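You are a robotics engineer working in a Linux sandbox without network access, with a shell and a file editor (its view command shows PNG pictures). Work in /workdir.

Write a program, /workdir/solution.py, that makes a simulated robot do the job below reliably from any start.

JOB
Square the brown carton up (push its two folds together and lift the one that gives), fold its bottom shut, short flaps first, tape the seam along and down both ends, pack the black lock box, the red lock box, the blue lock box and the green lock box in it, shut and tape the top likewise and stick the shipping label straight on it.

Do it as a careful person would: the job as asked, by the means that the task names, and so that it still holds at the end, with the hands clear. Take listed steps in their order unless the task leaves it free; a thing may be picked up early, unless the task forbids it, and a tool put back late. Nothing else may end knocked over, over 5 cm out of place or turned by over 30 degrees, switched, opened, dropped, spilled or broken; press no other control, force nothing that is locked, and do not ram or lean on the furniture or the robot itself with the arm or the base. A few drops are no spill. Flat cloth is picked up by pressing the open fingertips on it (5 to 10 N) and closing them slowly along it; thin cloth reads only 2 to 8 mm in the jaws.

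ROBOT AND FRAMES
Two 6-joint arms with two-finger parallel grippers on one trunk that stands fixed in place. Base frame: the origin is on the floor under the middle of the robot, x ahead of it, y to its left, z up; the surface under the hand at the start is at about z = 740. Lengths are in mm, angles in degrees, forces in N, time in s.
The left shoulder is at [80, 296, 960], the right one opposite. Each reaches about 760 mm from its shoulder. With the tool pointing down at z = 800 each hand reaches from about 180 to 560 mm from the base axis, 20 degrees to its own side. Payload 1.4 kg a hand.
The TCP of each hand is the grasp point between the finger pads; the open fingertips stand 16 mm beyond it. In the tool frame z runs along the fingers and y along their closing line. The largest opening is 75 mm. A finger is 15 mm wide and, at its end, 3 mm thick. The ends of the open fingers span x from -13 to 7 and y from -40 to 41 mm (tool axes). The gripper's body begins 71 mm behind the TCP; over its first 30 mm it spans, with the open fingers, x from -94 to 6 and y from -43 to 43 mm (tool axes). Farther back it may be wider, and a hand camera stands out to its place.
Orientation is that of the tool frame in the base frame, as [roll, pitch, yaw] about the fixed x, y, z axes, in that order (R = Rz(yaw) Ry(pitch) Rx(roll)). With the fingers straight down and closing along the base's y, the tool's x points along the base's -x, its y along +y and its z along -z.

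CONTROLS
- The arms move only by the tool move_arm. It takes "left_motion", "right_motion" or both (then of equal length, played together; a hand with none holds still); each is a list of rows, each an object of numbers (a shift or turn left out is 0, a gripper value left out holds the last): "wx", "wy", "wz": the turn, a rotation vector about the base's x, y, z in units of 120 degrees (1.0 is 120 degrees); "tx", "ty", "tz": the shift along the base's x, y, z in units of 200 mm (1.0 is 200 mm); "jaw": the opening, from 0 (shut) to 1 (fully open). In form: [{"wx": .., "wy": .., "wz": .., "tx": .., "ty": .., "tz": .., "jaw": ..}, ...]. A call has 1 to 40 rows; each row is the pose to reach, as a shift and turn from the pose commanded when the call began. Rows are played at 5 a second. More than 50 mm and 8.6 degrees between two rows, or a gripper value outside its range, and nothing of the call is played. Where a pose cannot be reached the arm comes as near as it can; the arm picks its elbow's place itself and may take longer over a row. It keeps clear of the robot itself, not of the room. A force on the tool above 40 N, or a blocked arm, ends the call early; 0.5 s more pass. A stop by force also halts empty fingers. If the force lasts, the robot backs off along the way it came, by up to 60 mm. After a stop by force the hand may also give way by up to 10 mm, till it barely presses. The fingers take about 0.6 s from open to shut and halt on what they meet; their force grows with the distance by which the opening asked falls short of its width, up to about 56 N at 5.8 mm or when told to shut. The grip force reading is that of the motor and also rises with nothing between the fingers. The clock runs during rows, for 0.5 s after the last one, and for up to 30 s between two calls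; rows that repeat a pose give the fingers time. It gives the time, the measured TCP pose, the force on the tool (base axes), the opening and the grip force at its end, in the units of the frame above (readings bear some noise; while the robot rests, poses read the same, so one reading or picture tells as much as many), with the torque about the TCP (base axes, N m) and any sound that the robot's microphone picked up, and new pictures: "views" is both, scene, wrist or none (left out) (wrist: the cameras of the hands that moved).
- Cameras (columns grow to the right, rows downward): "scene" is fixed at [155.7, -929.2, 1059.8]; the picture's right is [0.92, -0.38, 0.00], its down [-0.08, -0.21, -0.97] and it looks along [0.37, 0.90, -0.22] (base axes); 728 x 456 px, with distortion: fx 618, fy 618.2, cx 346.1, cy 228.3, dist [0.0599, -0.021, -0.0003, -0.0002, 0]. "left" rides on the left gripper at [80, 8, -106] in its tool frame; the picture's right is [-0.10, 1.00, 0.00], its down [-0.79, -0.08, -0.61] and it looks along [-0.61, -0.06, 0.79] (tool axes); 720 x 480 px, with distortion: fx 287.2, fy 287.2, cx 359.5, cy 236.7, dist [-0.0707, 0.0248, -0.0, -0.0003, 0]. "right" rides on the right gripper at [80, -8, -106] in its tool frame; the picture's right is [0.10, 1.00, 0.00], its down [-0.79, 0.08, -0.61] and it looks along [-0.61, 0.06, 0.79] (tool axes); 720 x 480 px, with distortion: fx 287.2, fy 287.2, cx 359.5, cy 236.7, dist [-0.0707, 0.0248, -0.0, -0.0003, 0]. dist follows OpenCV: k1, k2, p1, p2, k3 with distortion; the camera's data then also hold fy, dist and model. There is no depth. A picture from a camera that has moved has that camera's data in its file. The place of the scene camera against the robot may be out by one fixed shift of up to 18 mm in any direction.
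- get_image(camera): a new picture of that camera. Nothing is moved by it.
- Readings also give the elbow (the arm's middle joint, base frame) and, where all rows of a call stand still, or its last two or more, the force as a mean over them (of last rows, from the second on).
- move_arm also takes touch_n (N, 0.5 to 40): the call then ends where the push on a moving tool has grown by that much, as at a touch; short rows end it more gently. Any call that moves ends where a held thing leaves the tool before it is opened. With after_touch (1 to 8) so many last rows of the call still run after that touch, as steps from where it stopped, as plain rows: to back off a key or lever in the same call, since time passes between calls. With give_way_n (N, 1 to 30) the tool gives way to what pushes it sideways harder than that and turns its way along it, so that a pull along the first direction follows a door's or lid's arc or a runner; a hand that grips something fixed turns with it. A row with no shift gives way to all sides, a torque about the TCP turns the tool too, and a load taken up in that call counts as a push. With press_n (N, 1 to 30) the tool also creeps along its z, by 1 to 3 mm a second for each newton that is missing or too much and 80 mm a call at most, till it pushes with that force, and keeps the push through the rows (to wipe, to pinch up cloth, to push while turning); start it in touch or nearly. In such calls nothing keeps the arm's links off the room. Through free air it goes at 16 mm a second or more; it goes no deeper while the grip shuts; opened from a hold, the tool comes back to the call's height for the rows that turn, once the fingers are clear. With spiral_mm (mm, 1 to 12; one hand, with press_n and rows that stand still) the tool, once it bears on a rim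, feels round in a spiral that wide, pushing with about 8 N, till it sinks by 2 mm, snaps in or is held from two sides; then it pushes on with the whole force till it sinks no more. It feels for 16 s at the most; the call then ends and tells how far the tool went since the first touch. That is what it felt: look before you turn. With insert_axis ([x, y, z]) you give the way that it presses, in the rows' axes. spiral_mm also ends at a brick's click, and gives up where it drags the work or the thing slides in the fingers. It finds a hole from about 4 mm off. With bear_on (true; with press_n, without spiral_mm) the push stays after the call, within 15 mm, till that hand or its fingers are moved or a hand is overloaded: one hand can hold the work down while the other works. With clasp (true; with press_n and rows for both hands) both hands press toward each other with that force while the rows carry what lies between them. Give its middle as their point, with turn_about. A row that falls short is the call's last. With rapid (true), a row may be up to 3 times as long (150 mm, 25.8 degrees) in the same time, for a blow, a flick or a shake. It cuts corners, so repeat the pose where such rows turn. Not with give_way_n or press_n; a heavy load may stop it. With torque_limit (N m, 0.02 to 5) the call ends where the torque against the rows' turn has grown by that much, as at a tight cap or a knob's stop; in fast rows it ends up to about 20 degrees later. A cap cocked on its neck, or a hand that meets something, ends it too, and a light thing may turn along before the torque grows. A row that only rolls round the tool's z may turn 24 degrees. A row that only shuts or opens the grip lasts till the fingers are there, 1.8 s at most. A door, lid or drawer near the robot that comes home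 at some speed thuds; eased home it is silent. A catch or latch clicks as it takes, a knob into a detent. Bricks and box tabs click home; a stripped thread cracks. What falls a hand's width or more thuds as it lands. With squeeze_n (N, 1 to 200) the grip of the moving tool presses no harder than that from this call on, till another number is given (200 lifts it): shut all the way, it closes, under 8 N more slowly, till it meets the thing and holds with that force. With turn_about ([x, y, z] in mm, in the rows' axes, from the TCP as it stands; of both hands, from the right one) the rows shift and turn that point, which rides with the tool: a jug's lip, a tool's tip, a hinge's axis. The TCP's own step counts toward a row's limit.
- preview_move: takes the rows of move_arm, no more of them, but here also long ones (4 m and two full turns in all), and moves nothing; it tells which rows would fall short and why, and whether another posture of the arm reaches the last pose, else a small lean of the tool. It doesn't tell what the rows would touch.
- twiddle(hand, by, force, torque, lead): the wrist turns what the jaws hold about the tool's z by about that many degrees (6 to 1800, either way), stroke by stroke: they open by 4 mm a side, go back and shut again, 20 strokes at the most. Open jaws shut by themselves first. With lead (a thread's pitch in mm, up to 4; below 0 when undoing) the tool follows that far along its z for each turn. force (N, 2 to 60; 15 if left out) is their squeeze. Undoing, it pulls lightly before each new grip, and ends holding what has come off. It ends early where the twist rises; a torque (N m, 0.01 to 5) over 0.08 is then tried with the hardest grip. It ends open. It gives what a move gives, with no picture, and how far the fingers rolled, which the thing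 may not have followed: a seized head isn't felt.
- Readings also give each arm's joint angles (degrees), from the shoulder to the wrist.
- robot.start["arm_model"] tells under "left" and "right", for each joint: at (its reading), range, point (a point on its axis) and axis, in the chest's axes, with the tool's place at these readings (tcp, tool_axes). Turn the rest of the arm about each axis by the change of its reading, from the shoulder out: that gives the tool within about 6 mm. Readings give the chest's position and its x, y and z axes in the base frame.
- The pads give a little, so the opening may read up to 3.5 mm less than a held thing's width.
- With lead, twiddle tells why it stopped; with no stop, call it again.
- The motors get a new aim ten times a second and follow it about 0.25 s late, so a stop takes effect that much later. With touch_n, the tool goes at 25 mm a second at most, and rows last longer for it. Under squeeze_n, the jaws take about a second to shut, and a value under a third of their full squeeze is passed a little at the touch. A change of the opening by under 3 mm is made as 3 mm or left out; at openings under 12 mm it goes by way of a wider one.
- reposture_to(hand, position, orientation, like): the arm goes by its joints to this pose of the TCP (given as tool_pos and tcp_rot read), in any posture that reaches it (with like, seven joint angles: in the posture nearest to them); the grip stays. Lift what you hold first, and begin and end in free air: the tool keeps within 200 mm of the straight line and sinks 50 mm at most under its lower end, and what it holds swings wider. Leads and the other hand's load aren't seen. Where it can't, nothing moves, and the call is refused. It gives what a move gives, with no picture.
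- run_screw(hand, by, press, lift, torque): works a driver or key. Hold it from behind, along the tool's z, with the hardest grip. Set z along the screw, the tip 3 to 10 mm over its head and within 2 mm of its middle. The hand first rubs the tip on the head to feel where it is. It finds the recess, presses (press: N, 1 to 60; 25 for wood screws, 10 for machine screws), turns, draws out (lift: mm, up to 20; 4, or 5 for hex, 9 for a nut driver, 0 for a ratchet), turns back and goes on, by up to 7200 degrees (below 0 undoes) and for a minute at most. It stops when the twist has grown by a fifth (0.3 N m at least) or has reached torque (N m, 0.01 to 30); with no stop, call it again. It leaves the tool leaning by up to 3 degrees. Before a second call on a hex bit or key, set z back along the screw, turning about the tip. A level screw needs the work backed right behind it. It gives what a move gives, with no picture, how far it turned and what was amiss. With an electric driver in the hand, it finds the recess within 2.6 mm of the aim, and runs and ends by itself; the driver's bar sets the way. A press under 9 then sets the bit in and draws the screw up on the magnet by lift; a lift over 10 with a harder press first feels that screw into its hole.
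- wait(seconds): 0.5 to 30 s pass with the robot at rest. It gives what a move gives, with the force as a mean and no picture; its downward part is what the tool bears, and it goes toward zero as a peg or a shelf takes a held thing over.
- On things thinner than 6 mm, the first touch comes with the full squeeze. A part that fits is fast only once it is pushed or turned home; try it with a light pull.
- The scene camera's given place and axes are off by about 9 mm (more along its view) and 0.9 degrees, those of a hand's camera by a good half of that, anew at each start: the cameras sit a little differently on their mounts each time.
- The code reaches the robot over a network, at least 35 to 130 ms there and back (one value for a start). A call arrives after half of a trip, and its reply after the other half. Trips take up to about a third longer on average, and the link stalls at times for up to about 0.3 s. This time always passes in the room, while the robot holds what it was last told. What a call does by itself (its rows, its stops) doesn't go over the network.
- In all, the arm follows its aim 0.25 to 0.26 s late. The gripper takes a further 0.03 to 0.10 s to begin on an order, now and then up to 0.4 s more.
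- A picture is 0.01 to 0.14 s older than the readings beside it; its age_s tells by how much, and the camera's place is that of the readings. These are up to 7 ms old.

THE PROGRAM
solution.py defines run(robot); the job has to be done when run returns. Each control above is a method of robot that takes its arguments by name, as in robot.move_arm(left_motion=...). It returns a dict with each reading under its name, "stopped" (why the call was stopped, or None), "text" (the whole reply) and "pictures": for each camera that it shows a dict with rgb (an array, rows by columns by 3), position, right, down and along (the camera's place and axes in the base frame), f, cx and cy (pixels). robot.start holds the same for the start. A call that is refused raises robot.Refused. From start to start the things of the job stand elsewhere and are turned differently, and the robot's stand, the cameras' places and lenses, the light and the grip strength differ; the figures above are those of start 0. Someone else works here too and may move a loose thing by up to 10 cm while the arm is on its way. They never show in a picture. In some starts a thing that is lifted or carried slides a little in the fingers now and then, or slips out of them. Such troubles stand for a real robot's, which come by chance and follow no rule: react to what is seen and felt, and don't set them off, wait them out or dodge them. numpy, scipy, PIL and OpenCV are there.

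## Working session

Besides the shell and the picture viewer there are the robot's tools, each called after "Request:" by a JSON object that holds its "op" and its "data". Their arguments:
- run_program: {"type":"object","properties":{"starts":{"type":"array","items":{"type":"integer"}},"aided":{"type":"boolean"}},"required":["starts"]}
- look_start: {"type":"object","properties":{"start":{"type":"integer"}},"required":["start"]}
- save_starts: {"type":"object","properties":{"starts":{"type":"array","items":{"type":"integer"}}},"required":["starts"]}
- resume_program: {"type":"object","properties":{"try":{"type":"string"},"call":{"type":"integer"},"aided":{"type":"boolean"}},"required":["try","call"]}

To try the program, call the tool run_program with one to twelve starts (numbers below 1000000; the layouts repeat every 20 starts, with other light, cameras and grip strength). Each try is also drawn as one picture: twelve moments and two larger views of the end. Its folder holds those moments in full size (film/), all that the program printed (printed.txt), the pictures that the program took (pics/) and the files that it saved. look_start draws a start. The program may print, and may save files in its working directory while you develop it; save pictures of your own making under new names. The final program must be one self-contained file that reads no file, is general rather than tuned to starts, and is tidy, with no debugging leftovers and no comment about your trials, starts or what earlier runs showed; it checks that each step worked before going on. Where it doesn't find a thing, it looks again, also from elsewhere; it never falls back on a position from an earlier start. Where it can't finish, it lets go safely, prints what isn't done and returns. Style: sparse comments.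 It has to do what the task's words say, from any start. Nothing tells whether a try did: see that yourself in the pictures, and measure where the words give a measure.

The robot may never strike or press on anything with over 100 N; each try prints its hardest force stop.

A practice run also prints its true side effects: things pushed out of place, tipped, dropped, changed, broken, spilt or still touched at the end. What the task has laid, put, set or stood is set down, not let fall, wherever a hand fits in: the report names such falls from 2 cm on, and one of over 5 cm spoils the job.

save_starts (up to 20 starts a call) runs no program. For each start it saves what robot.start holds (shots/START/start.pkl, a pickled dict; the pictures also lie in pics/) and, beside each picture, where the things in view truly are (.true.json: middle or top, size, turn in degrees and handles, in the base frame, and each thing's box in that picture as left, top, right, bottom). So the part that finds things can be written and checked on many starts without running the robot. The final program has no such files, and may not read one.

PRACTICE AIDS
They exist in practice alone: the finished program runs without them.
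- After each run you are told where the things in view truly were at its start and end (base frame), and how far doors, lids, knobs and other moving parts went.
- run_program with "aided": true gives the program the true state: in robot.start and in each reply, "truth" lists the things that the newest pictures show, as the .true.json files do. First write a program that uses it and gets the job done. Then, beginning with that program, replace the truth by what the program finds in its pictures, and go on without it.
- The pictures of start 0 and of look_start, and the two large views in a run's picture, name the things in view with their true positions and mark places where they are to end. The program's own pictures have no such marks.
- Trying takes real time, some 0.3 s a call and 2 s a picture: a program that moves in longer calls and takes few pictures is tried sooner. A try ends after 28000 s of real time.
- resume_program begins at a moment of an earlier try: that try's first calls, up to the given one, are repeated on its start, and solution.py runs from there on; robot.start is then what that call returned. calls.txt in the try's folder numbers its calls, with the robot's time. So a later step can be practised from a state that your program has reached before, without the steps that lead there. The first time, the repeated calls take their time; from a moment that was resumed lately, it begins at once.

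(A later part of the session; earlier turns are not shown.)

```bash
cd /workdir/dev; wc -l core.py vision.py sight.py space.py motion.py find.py boxes.py job.py gun.py fold.py pack.py rig.py e42.py; cat build.sh; cat e42.py; cat rig.py
```

```text
   195 core.py
   214 vision.py
   204 sight.py
    50 space.py
   276 motion.py
   222 find.py
   137 boxes.py
   177 job.py
   158 gun.py
   180 fold.py
   124 pack.py
   171 rig.py
    25 e42.py
  2133 total
#!/bin/bash
cd /workdir/dev; cat core.py vision.py sight.py space.py motion.py find.py boxes.py job.py gun.py fold.py pack.py rig.py "$@" > ../solution.py; python3 -m py_compile ../solution.py


SRC = (None, None)


def main(g):
    g.quiet = True
    g.survey()
    g.frame()
    g.stay('left', 'right')
    g.choose_work_place()
    g.square()
    g.stand_up()
    g.ready_gun()
    g.fold_short()
    g.fold_long()
    F = g.gun
    g.fetch_gun()
    g.tape()
    g.lay_gun(F)
    g.find_carton()
    for s in (1, -1):
        g.watch(apply(g.carton, [0, 111 * s, 0]), ('left' if s > 0 else 'right',), 250, 35)
    g.turn_over()
    print('CPU', time.process_time())


import pickle, time, copy, threading, os
np.set_printoptions(precision=1, suppress=True, linewidth=200, legacy='1.25')
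_out = open('out.txt', 'a', buffering=1)
_print = print
LIMIT = [900]


def _watch():
    while time.process_time() < LIMIT[0]:
        time.sleep(5)
    _print('watchdog', flush=True)
    os._exit(3)


threading.Thread(target=_watch, daemon=True).start()


def print(*a, **k):
    _print(*a, file=_out)


class Dev:
    """Logging and resuming."""
    quiet = False

    def resume(self, src=None, cal=None):
        self.log, self.shots = [], {}
        if src and os.path.exists(f'/workdir/runs/{src}/log2.pkl'):
            self.log = [l for l in pickle.load(open(f'/workdir/runs/{src}/log2.pkl', 'rb')) if l['reply']['time'] <= self.reply['time'] + .01]
            for h in HANDS:
                self.arms[h].__dict__.update(copy.deepcopy(self.log[-1]['arms'][h]))
            self.__dict__.update(copy.deepcopy(self.log[-1].get('memo', {})))
            self.count = self.log[-1]['n']
        elif src:
            old = [l for l in pickle.load(open(f'/workdir/runs/{src}/log.pkl', 'rb')) if l[2]['time'] <= self.reply['time'] + .01]
            self.count = old[-1][0]
            for h in HANDS:
                arm = self.arms[h]
                arm.aim = old[-1][1][h]
                arm.lead = ik(h, arm.aim)[0] - arm.q
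        else:
            self.count = 0
        if cal:
            for h, p in pickle.load(open(f'/workdir/dev/{cal}.pkl', 'rb')).items():
                self.arms[h].par = p
        Body.take(self, self.reply)
        self.blocks.update(FURNITURE)
        self.__dict__.setdefault('known', {}).update({t['name']: t for t in self.reply.get('truth', [])})
        self.t0 = time.time()
        print('resumed', self.count, self.reply['time'])
        return self

    def take(self, reply):
        before = {h: self.arms[h].read for h in HANDS}
        Body.take(self, reply)
        self.count += 1
        self.__dict__.setdefault('known', {}).update({t['name']: t for t in reply.get('truth', [])})
        extra = [k + ': ' + str(v) for k, v in reply.items() if v and not any(s in k for s in (
            'tool_pos', 'tcp_rot', 'force', 'torque', 'width', 'joint', 'elbow', 'chest', 'text', 'time', 'truth', 'pictures'))]
        s = f"#{self.count} t={reply['time']} ({time.time() - self.t0:.0f})"
        for h, a in self.arms.items():
            if apart(before[h], a.read)[0] > .25 or np.any(a.push):
                p = apply(a.now, a.point)
                s += f" | {h[0]} {p} err {p - apply(a.goal, a.point)} F {a.exerted()} w {a.width}"
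        if not self.quiet or extra:
            print(s, *extra)
        memo = {k: v for k, v in self.__dict__.items() if k in getattr(self, 'MEMO', ())}
        self.log.append({'n': self.count, 'arms': {h: copy.deepcopy(a.__dict__) for h, a in self.arms.items()}, 'memo': copy.deepcopy(memo),
                         'reply': {k: v for k, v in reply.items() if k not in ('pictures', 'text')}})
        for h in reply.get('pictures') or {}:
            if h in HANDS:
                self.shots[self.count, h] = {k: v for k, v in self.view(h).__dict__.items() if k not in ('rgb', 'free')} | {'width': self.arms[h].width}
                cv2.imwrite(f'c{self.count:03d}_{h}.png', reply['pictures'][h]['rgb'][..., 2::-1])
            else:
                cv2.imwrite(f'c{self.count:03d}_{h}.png', reply['pictures'][h]['rgb'][..., 2::-1])

    def save(self):
        pickle.dump(self.log, open('log2.pkl', 'wb'))
        pickle.dump(self.shots, open('shots.pkl', 'wb'))

    def truth(self):
        return {t['name'].replace('brown carton ', ''): t for t in self.reply.get('truth', [])}

    def carton_true(self, end='bottom'):
        T, P, Q = self.truth(), [], []
        s = 1 if end == 'bottom' else -1
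        for n, t in T.items():
            w = n.split()
            if n == 'brown carton':
                P.append([-76.5, 0, 0]); Q.append(t['centre'])
            elif 'pivot' in t and w[0] in ('front', 'back', 'left', 'right'):
                c = {'front': [-76.5, 0, 46], 'back': [76.5, 0, 46], 'left': [0, 111.5, 42], 'right': [0, -111.5, 42]}[w[0]]
                P.append([c[0], c[1], c[2] * {'wall': 0, 'bottom': 1, 'top': -1}[w[1]]]); Q.append(t['centre' if w[1] == 'wall' else 'pivot'])
        if len(P) < 3:
            return None
        P, Q = np.array(P, float) * [s, 1, s], np.array(Q, float)
        R = Rotation.align_vectors(Q - Q.mean(0), P - P.mean(0))[0].as_matrix()
        return pose(Q.mean(0) - R @ P.mean(0), R)

    def state(self, *a):
        T, K = self.truth(), self.carton_true()
        print('    ', *a, K is not None and f"K {K[:3, 3]} yaw {bearing(K[:3, 1]) - 90:.1f}" + (f" z {K[:3, 2].round(2).tolist()}" if abs(K[2, 2]) < .9995 else ''),
              *[''.join(w[0] for w in k.split()[:2]) + '=' + str(round(t['now'])) for k, t in sorted(T.items()) if 'now' in t and (abs(t['now']) > 2.5 and k not in ('back wall', 'left wall'))])


class Rig(Dev, PackJob):
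    MEMO = ("seam", "bias", "trim", "end", "grip", "flaps", "below", 'carton', 'blocks', 'gun', 'boxes', 'label', 'notes', 'start', 'known', 'top', 'flat', 'shear',
            'leaflet', 'home', 'work', 'gauge', 'rest', 'todo', 'packed', 'zone')

    def frame(self):
        """Turn and shift from the true frame into the calibrated one, from the things as first found."""
        P, Q = [], []
        for n, F in [(c + ' lock box', B) for c, B in self.boxes.items()] + [('shipping label', self.label), ('brown carton', self.flat), ('blue tape gun', self.gun)]:
            if n in self.known:
                P.append([*self.known[n]['centre'][:2], 0]); Q.append([*F[:2, 3], 0])
        P, Q = np.array(P), np.array(Q)
        R = turn(Z, rotvec(Rotation.align_vectors(Q - Q.mean(0), P - P.mean(0))[0].as_matrix())[2] * 0 + np.degrees(np.arctan2(np.cross(P - P.mean(0), Q - Q.mean(0))[:, 2].sum(), ((P - P.mean(0)) * (Q - Q.mean(0))).sum())))
        self.gauge = pose(Q.mean(0) - R @ P.mean(0), R)
        print('gauge', round(bearing(R[:, 0]), 2), (Q - P).mean(0)[:2], 'left over', np.abs(apply(self.gauge, P) - Q).max())

    def against(self, name, F, shape, offset=0, period=360):
        t = {t['name']: t for t in self.reply.get('truth', [])}.get(name)
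        fits = [(round(f[1], 2), round(f[2])) for f in getattr(shape, 'fits', [])]
        e = t and placing(F) - placing(self.gauge @ place([*t['centre'][:2], t['yaw'] + offset]))
        print('  found', self.count, name, placing(F), fits, 'err', t and np.r_[e[:2], wrap(e[2], period)], (t or {}).get('tilt') or '')

    def find_flat(self, *a, **k):
        r = super().find_flat(*a, **k); self.against('brown carton', self.flat, FLAT_CARTON, 90); return r

    def find_gun(self, *a, **k):
        r = super().find_gun(*a, **k); 'gauge' in self.__dict__ and self.against('blue tape gun', self.gun, GUN); return r

    def find_box(self, c, *a, **k):
        r = super().find_box(c, *a, **k); self.against(c + ' lock box', self.boxes[c], BOX_TOP, 0, 180); return r

    def find_carton(self, *a, **k):
        r = super().find_carton(*a, **k)
        K, C = self.carton_true(getattr(self, 'end', 'bottom')), self.carton
        K = K is not None and self.gauge @ K
        print('  found', self.count, 'carton', C[:3, 3], round(bearing(C[:3, 1]) - 90, 1), 'shear', round(self.shear, 1), np.array(list(self.flaps.values())).round(),
              [(round(f[1], 2), round(f[2])) for f in self.shape.fits], 'err', K is not False and np.r_[(C - K)[:3, 3], wrap(bearing(C[:3, 1]) - bearing(K[:3, 1]), 180)])
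        self.state()
        return r

    def show_box(self, h, colour):
        t = self.truth().get(colour + ' lock box')
        B = self.arms[h].now @ inv(self.grip)
        print('   box', self.count, colour, self.arms[h].width, t and ('err', apply(B, 18 * Z) - apply(self.gauge, t['centre']), round(wrap(bearing(B[:3, 0]) - t['yaw'] - bearing(self.gauge[:3, 0]), 180), 1), t['tilt']), 'F', self.arms[h].exerted())

    def show_gun(self):
        t = self.truth().get('blue tape gun')
        F = self.right.now @ inv(self.grip)
        print('   gun', self.count, self.right.width, t and ('err', apply(F, 29 * Z) - apply(self.gauge, t['centre']), round(wrap(bearing(F[:3, 0]) - t['yaw'] - bearing(self.gauge[:3, 0])), 1), t['tilt']), 'F', self.right.exerted())

    def wall_angle(self):
        return 180 - self.truth()['back wall']['now']


def run(robot):
    g = Rig(robot).resume(*SRC)
    try:
        main(g)
    except Failed as e:
        print('FAILED', e)
    except Exception:
        import traceback
        print(traceback.format_exc())
    finally:
        g.save()
```

```bash
cd /workdir/dev; cat core.py motion.py
```

```text
from functools import cached_property

import numpy as np
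import cv2
from scipy.optimize import least_squares
from scipy.spatial.transform import Rotation

HANDS = ('left', 'right')
X, Y, Z = np.eye(3)
norm = np.linalg.norm


def unit(v):
    return np.asarray(v, float) / norm(v, axis=-1, keepdims=True)


def turn(axis, deg=None):
    v = np.asarray(axis, float) if deg is None else unit(axis) * np.asarray(deg, float)[..., None]
    return Rotation.from_rotvec(v.reshape(-1, 3), degrees=True).as_matrix().reshape(v.shape + (3,))


def rotvec(R):
    return Rotation.from_matrix(R.reshape(-1, 3, 3)).as_rotvec(degrees=True).reshape(R.shape[:-1])


def pose(p=(0, 0, 0), R=np.eye(3)):
    p = np.asarray(p, float)
    T = np.zeros(np.broadcast_shapes(p.shape[:-1], R.shape[:-2]) + (4, 4))
    T[..., :3, :3], T[..., :3, 3], T[..., 3, 3] = R, p, 1
    return T


def inv(T):
    R = T[..., :3, :3].swapaxes(-1, -2)
    return pose(-(R @ T[..., :3, 3:])[..., 0], R)


def apply(T, pts):
    pts = np.asarray(pts, float)
    if T.ndim == 2:
        return pts @ T[:3, :3].T + T[:3, 3]
    return (T[..., :3, :3] @ pts[..., None])[..., 0] + T[..., :3, 3]


def shifted(T, d):
    return pose(T[..., :3, 3] + d, T[..., :3, :3])


def blend(A, B, a):
    a = np.asarray(a, float)[..., None]
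    return pose(A[:3, 3] * (1 - a) + B[:3, 3] * a, turn(a * rotvec(B[:3, :3] @ A[:3, :3].T)) @ A[:3, :3])


def apart(A, B):
    cos = ((A[..., :3, :3] * B[..., :3, :3]).sum((-1, -2)) - 1) / 2
    return norm(A[..., :3, 3] - B[..., :3, 3], axis=-1), np.degrees(np.arccos(np.clip(cos, -1, 1)))


def near(A, B, mm, degrees):
    return np.less(apart(A, B), (mm, degrees)).all()


def axes(z, x=None, y=None):
    z = unit(z)
    if x is not None:
        y = np.cross(z, x)
    x = unit(np.cross(y, z))
    return np.c_[x, np.cross(z, x), z]


def heading(deg):
    return np.array([np.cos(np.radians(deg)), np.sin(np.radians(deg)), 0.])


def bearing(v):
    return np.degrees(np.arctan2(v[1], v[0]))


def wrap(deg, period=360.):
    return (deg + period / 2) % period - period / 2


def combinations(*values):
    return [a.ravel() for a in np.meshgrid(*values, indexing='ij')]


DOWN = axes(-Z, x=-X)
LOW = np.array([-148., -88, 2, -88, 2, -118])
HIGH = np.array([173., 118, 175, 88, 178, 118])
SIDE = {'left': 1., 'right': -1.}
WRIST_TO_TCP = np.array([44., 0., 166.3])


def hinge(p, k, deg):
    T = np.zeros(np.shape(deg) + (4, 4))
    i, j = (k + 1) % 3, (k + 2) % 3
    T[..., i, i] = T[..., j, j] = np.cos(np.radians(deg))
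    T[..., j, i] = np.sin(np.radians(deg))
    T[..., i, j] = -T[..., j, i]
    T[..., k, k], T[..., :3, 3], T[..., 3, 3] = 1, p, 1
    return T


FLANGE = pose(R=turn(Y, 90)) @ pose(WRIST_TO_TCP)


def chain(hand, q):
    """The frames of an arm's six links and of its tool."""
    s, q = SIDE[hand], np.moveaxis(q, -1, 0)
    out = [hinge([60, 300 * s, 960], 2, -s * q[0])]
    for joint in (([20, 0, 0], 1, q[1]), ([0, 0, 264], 1, q[2] - 90), ([245, 0, 60], 1, q[3]),
                  ([74, 0, 0], 2, s * (q[4] - 90)), ([0, 0, 0], 0, -s * q[5])):
        out.append(out[-1] @ hinge(*joint))
    return out + [out[-1] @ FLANGE]


def fk(hand, q):
    return chain(hand, q)[-1]


def ik(hand, T):
    """Joint angles for a tool pose, and by how much (mm) the arm could still stretch."""
    s = SIDE[hand]
    x, y, z = np.moveaxis(apply(T, -WRIST_TO_TCP) - [60, 300 * s, 960], -1, 0)
    yaw = np.arctan2(y, x)
    L = hinge(0, 2, -np.degrees(yaw)) @ T
    side = np.arcsin(np.clip(L[..., 1, 2], -1, 1))
    pitch = np.arctan2(-L[..., 2, 2], L[..., 0, 2])
    roll = np.arctan2(L[..., 1, 0], L[..., 1, 1])
    r, z = np.hypot(x, y) - 20 - 74 * np.cos(pitch), z + 74 * np.sin(pitch)
    d, fore = np.hypot(r, z), np.hypot(245, 60)
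    spare = 264 + fore - d
    d = np.clip(d, 20, 264 + fore)
    q1 = np.arctan2(r, z) - np.arccos(np.clip((264 ** 2 + d * d - fore ** 2) / (528 * d), -1, 1))
    q2 = np.arccos(np.clip((d * d - 264 ** 2 - fore ** 2) / (528 * fore), -1, 1)) + np.arctan2(60, 245)
    q = np.degrees(np.stack([-s * yaw, q1, q2, wrap(pitch - q1 - q2 + np.pi / 2, 2 * np.pi), np.pi / 2 + s * side, -s * roll], -1))
    return q, spare


LINK_MASSES = ((1, [0, 0, 132], 1.47), (2, [122, 0, 50], .98), (3, [50, 0, 20], .47), (4, [20, 0, 0], .4),
               (5, [90, 0, 0], .5), (6, [80, 0, -106], .08))


def joint_axes(hand, frames):
    s = SIDE[hand]
    local = (-s * Z, Y, Y, Y, s * Z, -s * X)
    return np.stack([T[..., :3, :3] @ a for T, a in zip(frames, local)], -2), np.stack([T[..., :3, 3] for T in frames[:6]], -2)


def weight_torques(hand, q, load=None):
    frames = chain(hand, q)
    A, O = joint_axes(hand, frames)
    tau = 0
    for link, centre, mass in LINK_MASSES + ((load,) if load else ()):
        r = apply(frames[link], centre)[..., None, :] - O
        tau = tau + 9.81e-3 * mass * (A[..., 1] * r[..., 0] - A[..., 0] * r[..., 1]) * (np.arange(6) <= link)
    return tau


class ArmModel:
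    """Maps motor readings to true poses: joint offsets (6), camera mount (6), joint give per N m (6), base (6)."""
    MEAN = np.array([0.] * 12 + [0, .05, .05, .5, .9, 1.] + [0, -.9, 0, 0, 0, 0])
    SPREAD = np.array([3, 2, 2, 4, 3, 6] + [.5] * 3 + [3.5] * 3 + [1e-3, .04, .08, .3, .4, .3] + [.5, .5, 1e-3] + [30.] * 3)

    def __init__(self, hand):
        self.hand = hand
        self.par = self.MEAN.copy()
        self.load = None

    def base(self):
        foot = pose([60, 300 * SIDE[self.hand], 960])
        return foot @ pose(self.par[21:], turn(self.par[18:21])) @ inv(foot)

    def error(self, q):
        return self.par[:6] + self.par[12:18] * weight_torques(self.hand, q, self.load)

    def placed(self, q):
        return self.base() @ fk(self.hand, q + self.error(q))

    def true(self, read):
        return self.placed(ik(self.hand, read)[0])

    def joints(self, true):
        q = ik(self.hand, inv(self.base()) @ true)[0]
        return q - self.error(q - self.par[:6])

    def room(self, true):
        """Degrees left to the nearest joint limit; negative where the pose is out of reach."""
        q, spare = ik(self.hand, inv(self.base()) @ true)
        q = q - self.par[:6]
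        return np.min([(q - LOW).min(-1), (HIGH - q).min(-1), np.where(spare < 0, spare - 8, 99), q[..., 2] - 22], 0)

    def camera(self, read, told):
        mount = inv(read) @ told
        return self.true(read) @ mount @ pose(self.par[9:12], turn(self.par[6:9]))


STIFFNESS = np.array([80., 80, 80, 10, 10, 10])
STICTION = np.array([.25, .7, .6, .65, .6, .45])
TIP = np.array([-1.5, 0, 16.5])


class Failed(Exception):
    pass


class Stopped(Failed):
    pass


def facing(yaw=0, tilt=0, side=0, roll=0):
    """Tool axes: fingers down, tilted forward, swung to the left, rolled, and all that turned about the vertical."""
    return turn(Z, yaw) @ turn(X, side) @ turn(-Y, tilt) @ DOWN @ turn(Z, roll)


def tip_at(p, R, point=TIP):
    return pose(p, R) @ pose(-np.asarray(point, float))


class Arm(ArmModel):
    """An arm's wanted joints, with the leads that make up for joint friction and for the force to be exerted."""

    def __init__(self, hand, read):
        super().__init__(hand)
        self.read = self.aim = read
        self.q = ik(hand, read)[0]
        self.lead, self.push, self.point = np.zeros(6), np.zeros(3), TIP
        self.width, self.held = 75., np.zeros((0, 4))

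    @property
    def now(self):
        q = ik(self.hand, self.read)[0]
        return self.placed(q - self.par[12:18] * (self.lever(q) @ self.push))

    @property
    def goal(self):
        return self.placed(self.q)

    @property
    def tip(self):
        return apply(self.now, self.point)

    def balls(self, T, width=None):
        return balls(self.hand, T, np.r_[hand_balls(self.hand, self.width if width is None else width), self.held])

    def lever(self, q):
        frames = chain(self.hand, q)
        A, O = joint_axes(self.hand, frames)
        return np.cross(A, apply(frames[6], self.point) - O) / 1000

    def borne(self, q):
        return weight_torques(self.hand, q) - weight_torques(self.hand, q, self.load) if self.load else 0

    def step(self, q, push):
        self.lead = np.clip(self.lead + 2 * (q - self.q), -.8 * STICTION, .8 * STICTION)
        self.q, self.push = q, push
        torque = self.lever(q) @ push
        ahead = np.degrees((torque + self.borne(q)) / STIFFNESS) + self.par[12:18] * torque
        return fk(self.hand, np.clip(q + self.lead + ahead, LOW, HIGH))

    def exerted(self):
        """The force on the surroundings, from how far the joints trail their aim."""
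        q = ik(self.hand, self.read)[0]
        torque = STIFFNESS * np.radians(ik(self.hand, self.aim)[0] - q - self.lead) - self.borne(q)
        w = 1 / (STIFFNESS * np.radians(STICTION))
        return np.linalg.lstsq(self.lever(q) * w[:, None], torque * w, rcond=None)[0]

    def rest(self):
        self.aim, self.q = self.read, ik(self.hand, self.read)[0]
        self.lead, self.push = np.zeros(6), np.zeros(3)

    def within_reach(self, T):
        room = self.room(T)
        if room.min() < 0:
            raise Failed(f'the {self.hand} hand cannot reach {T[room.argmin(), :3, 3].round()}')
        return self.joints(T)


class Body:
    """Both arms, moved in the true base frame."""

    def __init__(self, robot):
        self.robot, self.reply = robot, robot.start
        self.arms = {h: Arm(h, self.reading(h)) for h in HANDS}
        self.left, self.right = self.arms['left'], self.arms['right']
        self.blocks = dict(FURNITURE)

    def reading(self, h):
        return pose(self.reply[h + '_tool_pos'], Rotation.from_euler('xyz', self.reply[h + '_tcp_rot'], degrees=True).as_matrix())

    def take(self, reply):
        self.reply = reply
        for h, arm in self.arms.items():
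            arm.read, arm.width = self.reading(h), reply[h + '_gripper_width']

    def view(self, h):
        arm = self.arms[h]
        view = View(self.reply['pictures'][h], h, arm.read, arm.width)
        view.T = arm.camera(view.read, view.told)
        return view

    def other(self, h):
        return self.right if h == 'left' else self.left

    def arm_gap(self, left, right, widths=(None, None)):
        """Room between the arms, both as they truly stand and as the robot's own guard reckons."""
        pairs = list(zip((self.left, self.right), (left, right), widths))
        true = [arm.balls(T, w) for arm, T, w in pairs]
        read = [arm.balls(fk(arm.hand, arm.joints(T)), w) for arm, T, w in pairs]
        return np.minimum(ball_gap(*true[0], *true[1]), ball_gap(*guarded(*read[0]), *guarded(*read[1])) - 10)

    def clearance(self, h, T, skip=(), width=None, alone=False):
        P, r = self.arms[h].balls(T, width)
        gaps = [block_gap(P[..., 4:, :], r[4:], *b) for name, b in self.blocks.items() if not name.startswith(skip)]
        gaps.append(ball_gap(P[..., :4, :], r[:4], P[..., 9:, :], r[9:]) + 10)
        if not alone:
            gaps.append(ball_gap(*guarded(P, r), *guarded(*self.other(h).balls(self.other(h).goal))) - 15)
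        return np.min(gaps, 0)

    def play(self, paths, jaw=None, push=None, hold=0, views=None, **options):
        n = max(len(p) for p in paths.values())
        aims = {}
        for h, path in paths.items():
            arm = self.arms[h]
            before, after = arm.push, np.asarray((push or {}).get(h, arm.push), float)
            aims[h] = [arm.step(path[min(i, len(path) - 1)], before + (after - before) * min(1, (i + 1) / n)) for i in range(n + hold)]
        rows, last = [], {h: self.arms[h].aim for h in paths}
        for i in range(n + hold):
            parts = int(max(max(np.array(apart(last[h], aims[h][i])) / [49, 8.4]) for h in paths)) + 1
            rows += [{h: blend(last[h], aims[h][i], (k + 1) / parts) for h in paths} for k in range(parts)]
            last = rows[-1]
        for k in range(0, len(rows), 40):
            args = dict(options, views=views) if views and k + 40 >= len(rows) else dict(options)
            for h in paths:
                arm, args[h + '_motion'] = self.arms[h], []
                A = arm.aim
                for row in rows[k:k + 40]:
                    arm.aim = T = row[h]
                    v = np.r_[rotvec(T[:3, :3] @ A[:3, :3].T) / 120, (T[:3, 3] - A[:3, 3]) / 200]
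                    args[h + '_motion'].append(dict(zip(('wx', 'wy', 'wz', 'tx', 'ty', 'tz'), map(float, v))))
                    if h in (jaw or {}):
                        args[h + '_motion'][-1]['jaw'] = float(np.clip(jaw[h] / 75, 0, 1))
            self.take(self.robot.move_arm(**args))
            if self.reply['stopped'] or any('out of reach' in key for key in self.reply):
                for h in paths:
                    self.arms[h].rest()
                raise Stopped(self.reply['stopped'] or 'an arm fell short of its aim')

    def go(self, left=None, right=None, speed=150., spin=38., rows=1, **options):
        """Straight moves through the given poses; two hands keep step with each other."""
        given = {h: np.reshape(g, (-1, 4, 4)) for h, g in zip(HANDS, (left, right)) if g is not None}
        goals = {h: np.concatenate([[self.arms[h].goal], g]) for h, g in zip(given, np.broadcast_arrays(*given.values()))}
        steps = [apart(g[:-1], g[1:]) for g in goals.values()]
        times = np.r_[0, np.cumsum(np.max([np.maximum(d / speed, a / spin) for d, a in steps], 0) + 1e-4)]
        at = np.interp(np.linspace(0, times[-1], max(int(5 * times[-1]) + 1, rows) + 1)[1:], times, np.arange(len(times)))
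        index = np.minimum(at.astype(int), len(times) - 2)
        return self.play({h: self.arms[h].within_reach(np.array([blend(g[i], g[i + 1], a - i) for i, a in zip(index, at)]))
                          for h, g in goals.items()}, **options)

    def stay(self, *hands, **options):
        return self.play({h: [self.arms[h].q] for h in hands}, **options)

    def above(self, h, height):
        """The hand's pose raised, and leant as far as its reach demands."""
        arm = self.arms[h]
        out = np.cross(unit((arm.goal[:3, 3] - [60, 300 * SIDE[h], 0]) * [1, 1, 0]), Z)
        T = pose(arm.goal[:3, 3] + height * Z, turn(out, np.arange(0, 31, 3)) @ arm.goal[:3, :3])
        return T[np.argmax(np.minimum(arm.room(T), 3))]

    def between(self, h, a, b, speed=230., spin=40.):
        T = fk(h, np.linspace(a, b, 11))
        d, turned = apart(T[:-1], T[1:])
        return np.linspace(a, b, int(50 * max(d.max() / speed, turned.max() / spin)) + 2)[1:]

    def route(self, h, goal, skip=(), width=None):
        for margin in (22, 12, 5):
            path = self.search(h, goal, skip, width, margin)
            if path is not None:
                return path
        raise Failed(f'no free way for the {h} hand to {goal[:3, 3].round()}')

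    def search(self, h, goal, skip, width, margin):
        """The shortest free way in joint space over at most two out of many random stops."""
        arm, rng = self.arms[h], np.random.default_rng(margin)
        ends = np.array([arm.goal, goal])
        a, b = arm.q, arm.within_reach(ends[1:])[0]
        clear = lambda q: self.clearance(h, arm.placed(q), skip, width)
        need = min(margin, clear(np.array([a, b])).min() - 3)
        if clear(self.between(h, a, b, 80, 20)).min() >= need:
            return self.between(h, a, b)

        def passable(A, B):
            A, B = np.broadcast_arrays(A, B)
            ok = np.ones(len(A), bool)
            for t in (8, 1, 15, 4, 12, 2, 6, 10, 14, 3, 5, 7, 9, 11, 13):
                if ok.any():
                    ok[ok] = clear(A[ok] + (B - A)[ok] * t / 16) >= need
            return ok

        T = blend(*ends, np.clip(rng.uniform(-.6, 1.6, 240), 0, 1))
        shift = rng.uniform(0, 160, (240, 1)) * Z - rng.uniform(0, 70, (240, 1)) * T[:, :3, 2] + rng.normal(0, 35, (240, 3))
        T = pose(T[:, :3, 3] + shift, turn(rng.normal(0, 8, (240, 3))) @ T[:, :3, :3])
        loose = a + (b - a) * rng.random((120, 1)) + rng.normal(0, 1, (120, 6)) * rng.uniform(5, 35, (120, 1))
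        stops = np.r_[arm.joints(T[arm.room(T) > 0]), loose[((loose > LOW + 5) & (loose < HIGH - 8)).all(1) & (loose[:, 2] > 25)]]
        stops = stops[clear(stops) > need]
        A, B = np.r_[[a], stops[passable(a, stops)]], np.r_[[b], stops[passable(b, stops)]]
        far = lambda d: norm(d * [2, 2, 1.5, 1, 1, .7], axis=-1)
        order = np.argsort((far(A - a)[:, None] + far(A[:, None] - B) + far(B - b)).ravel())
        for part in (order[:80], order[80:1600:12], rng.permutation(order)[:200]):
            i, j = np.divmod(part, len(B))
            ok = passable(A[i], B[j])
            for p, q in zip(A[i[ok]], B[j[ok]]):
                legs = [leg for leg in ((a, p), (p, q), (q, b)) if far(leg[0] - leg[1]) > 0]
                if all(clear(self.between(h, *leg, 80, 20)).min() >= need - 2 for leg in legs):
                    return np.concatenate([self.between(h, *leg) for leg in legs])
        return None

    def travel(self, left=None, right=None, skip=(), **options):
        """Free moves round all known things; both hands at once where their ways stay apart."""
        goals = {h: g for h, g in zip(HANDS, (left, right)) if g is not None}
        widths = {h: max(self.arms[h].width, options.get('jaw', {}).get(h, 0)) for h in goals}
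        if len(goals) == 1:
            return self.play({h: self.route(h, g, skip, widths[h]) for h, g in goals.items()}, **options)
        first = max(HANDS, key=lambda h: self.clearance(h, goals[h], skip))
        second, arm = self.other(first).hand, self.arms[first]
        paths, q = {first: self.route(first, goals[first], skip, widths[first])}, arm.q
        try:
            arm.q = paths[first][-1]
            paths[second] = self.route(second, goals[second], skip, widths[second])
        finally:
            arm.q = q
        for delay in range(0, len(paths[first]) + 4, 4):
            both = {first: paths[first], second: np.r_[np.tile(self.arms[second].q, (delay, 1)), paths[second]]}
            rows = np.arange(max(map(len, both.values())))
            gap = self.arm_gap(*[self.arms[h].placed(both[h][np.minimum(rows, len(both[h]) - 1)]) for h in HANDS])
            if gap.min() >= min(25, gap[0], gap[-1]) - 2:
                break
        return self.play(both, **options)

    def park(self, *hands, **options):
        goals = {h: pose([240, 330 * SIDE[h], 990], facing(0, 15)) for h in hands}
        if options or any(apart(self.arms[h].goal, T)[0] > 5 for h, T in goals.items()):
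            self.travel(**goals, **options)

    def ranked(self, h, T, skip=(), width=None, bonus=0., alone=True, most=15, count=200):
        """The tool paths T[i] that are within reach and free, best first, with their scores."""
        room = np.minimum(self.arms[h].room(T).min(1), 15)
        steady = np.abs(np.diff(ik(h, T)[0], axis=1)).max((1, 2), initial=0) < 45
        order = np.argsort(-room - bonus)
        order = order[((room > 2) & steady)[order]]
        found = []
        for k in range(0, min(len(order), 1600), 40):
            i = order[k:k + 40]
            gap = self.clearance(h, T[i], skip, width, alone).min(1)
            found += [(min(r, g / most * 15) + b, j) for j, r, g, b in zip(i, room[i], gap, (bonus + 0 * room)[i]) if g > 0]
            if len(found) >= count:
                break
        return sorted(found, reverse=True)

    def pair(self, paths, ranks, widths=(0, 0)):
        """Of two hands' ranked paths, the best two that keep apart."""
        pairs = sorted(((a + b, i, j) for a, i in ranks['left'] for b, j in ranks['right']), reverse=True)
        pairs = np.array(pairs[:60] + pairs[60::max(len(pairs) // 240, 1)]).reshape(-1, 3)
        best = (-999, None, None)
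        for k in range(0, len(pairs), 20):
            score, i, j = pairs[k:k + 20].T
            i, j = i.astype(int), j.astype(int)
            gap = self.arm_gap(paths['left'][i], paths['right'][j], widths).min(1)
            score = np.where(gap > 4, score + np.minimum(gap, 20), -999)
            best = max(best, (score.max(), i[score.argmax()], j[score.argmax()]), key=lambda b: b[0])
        return best
```

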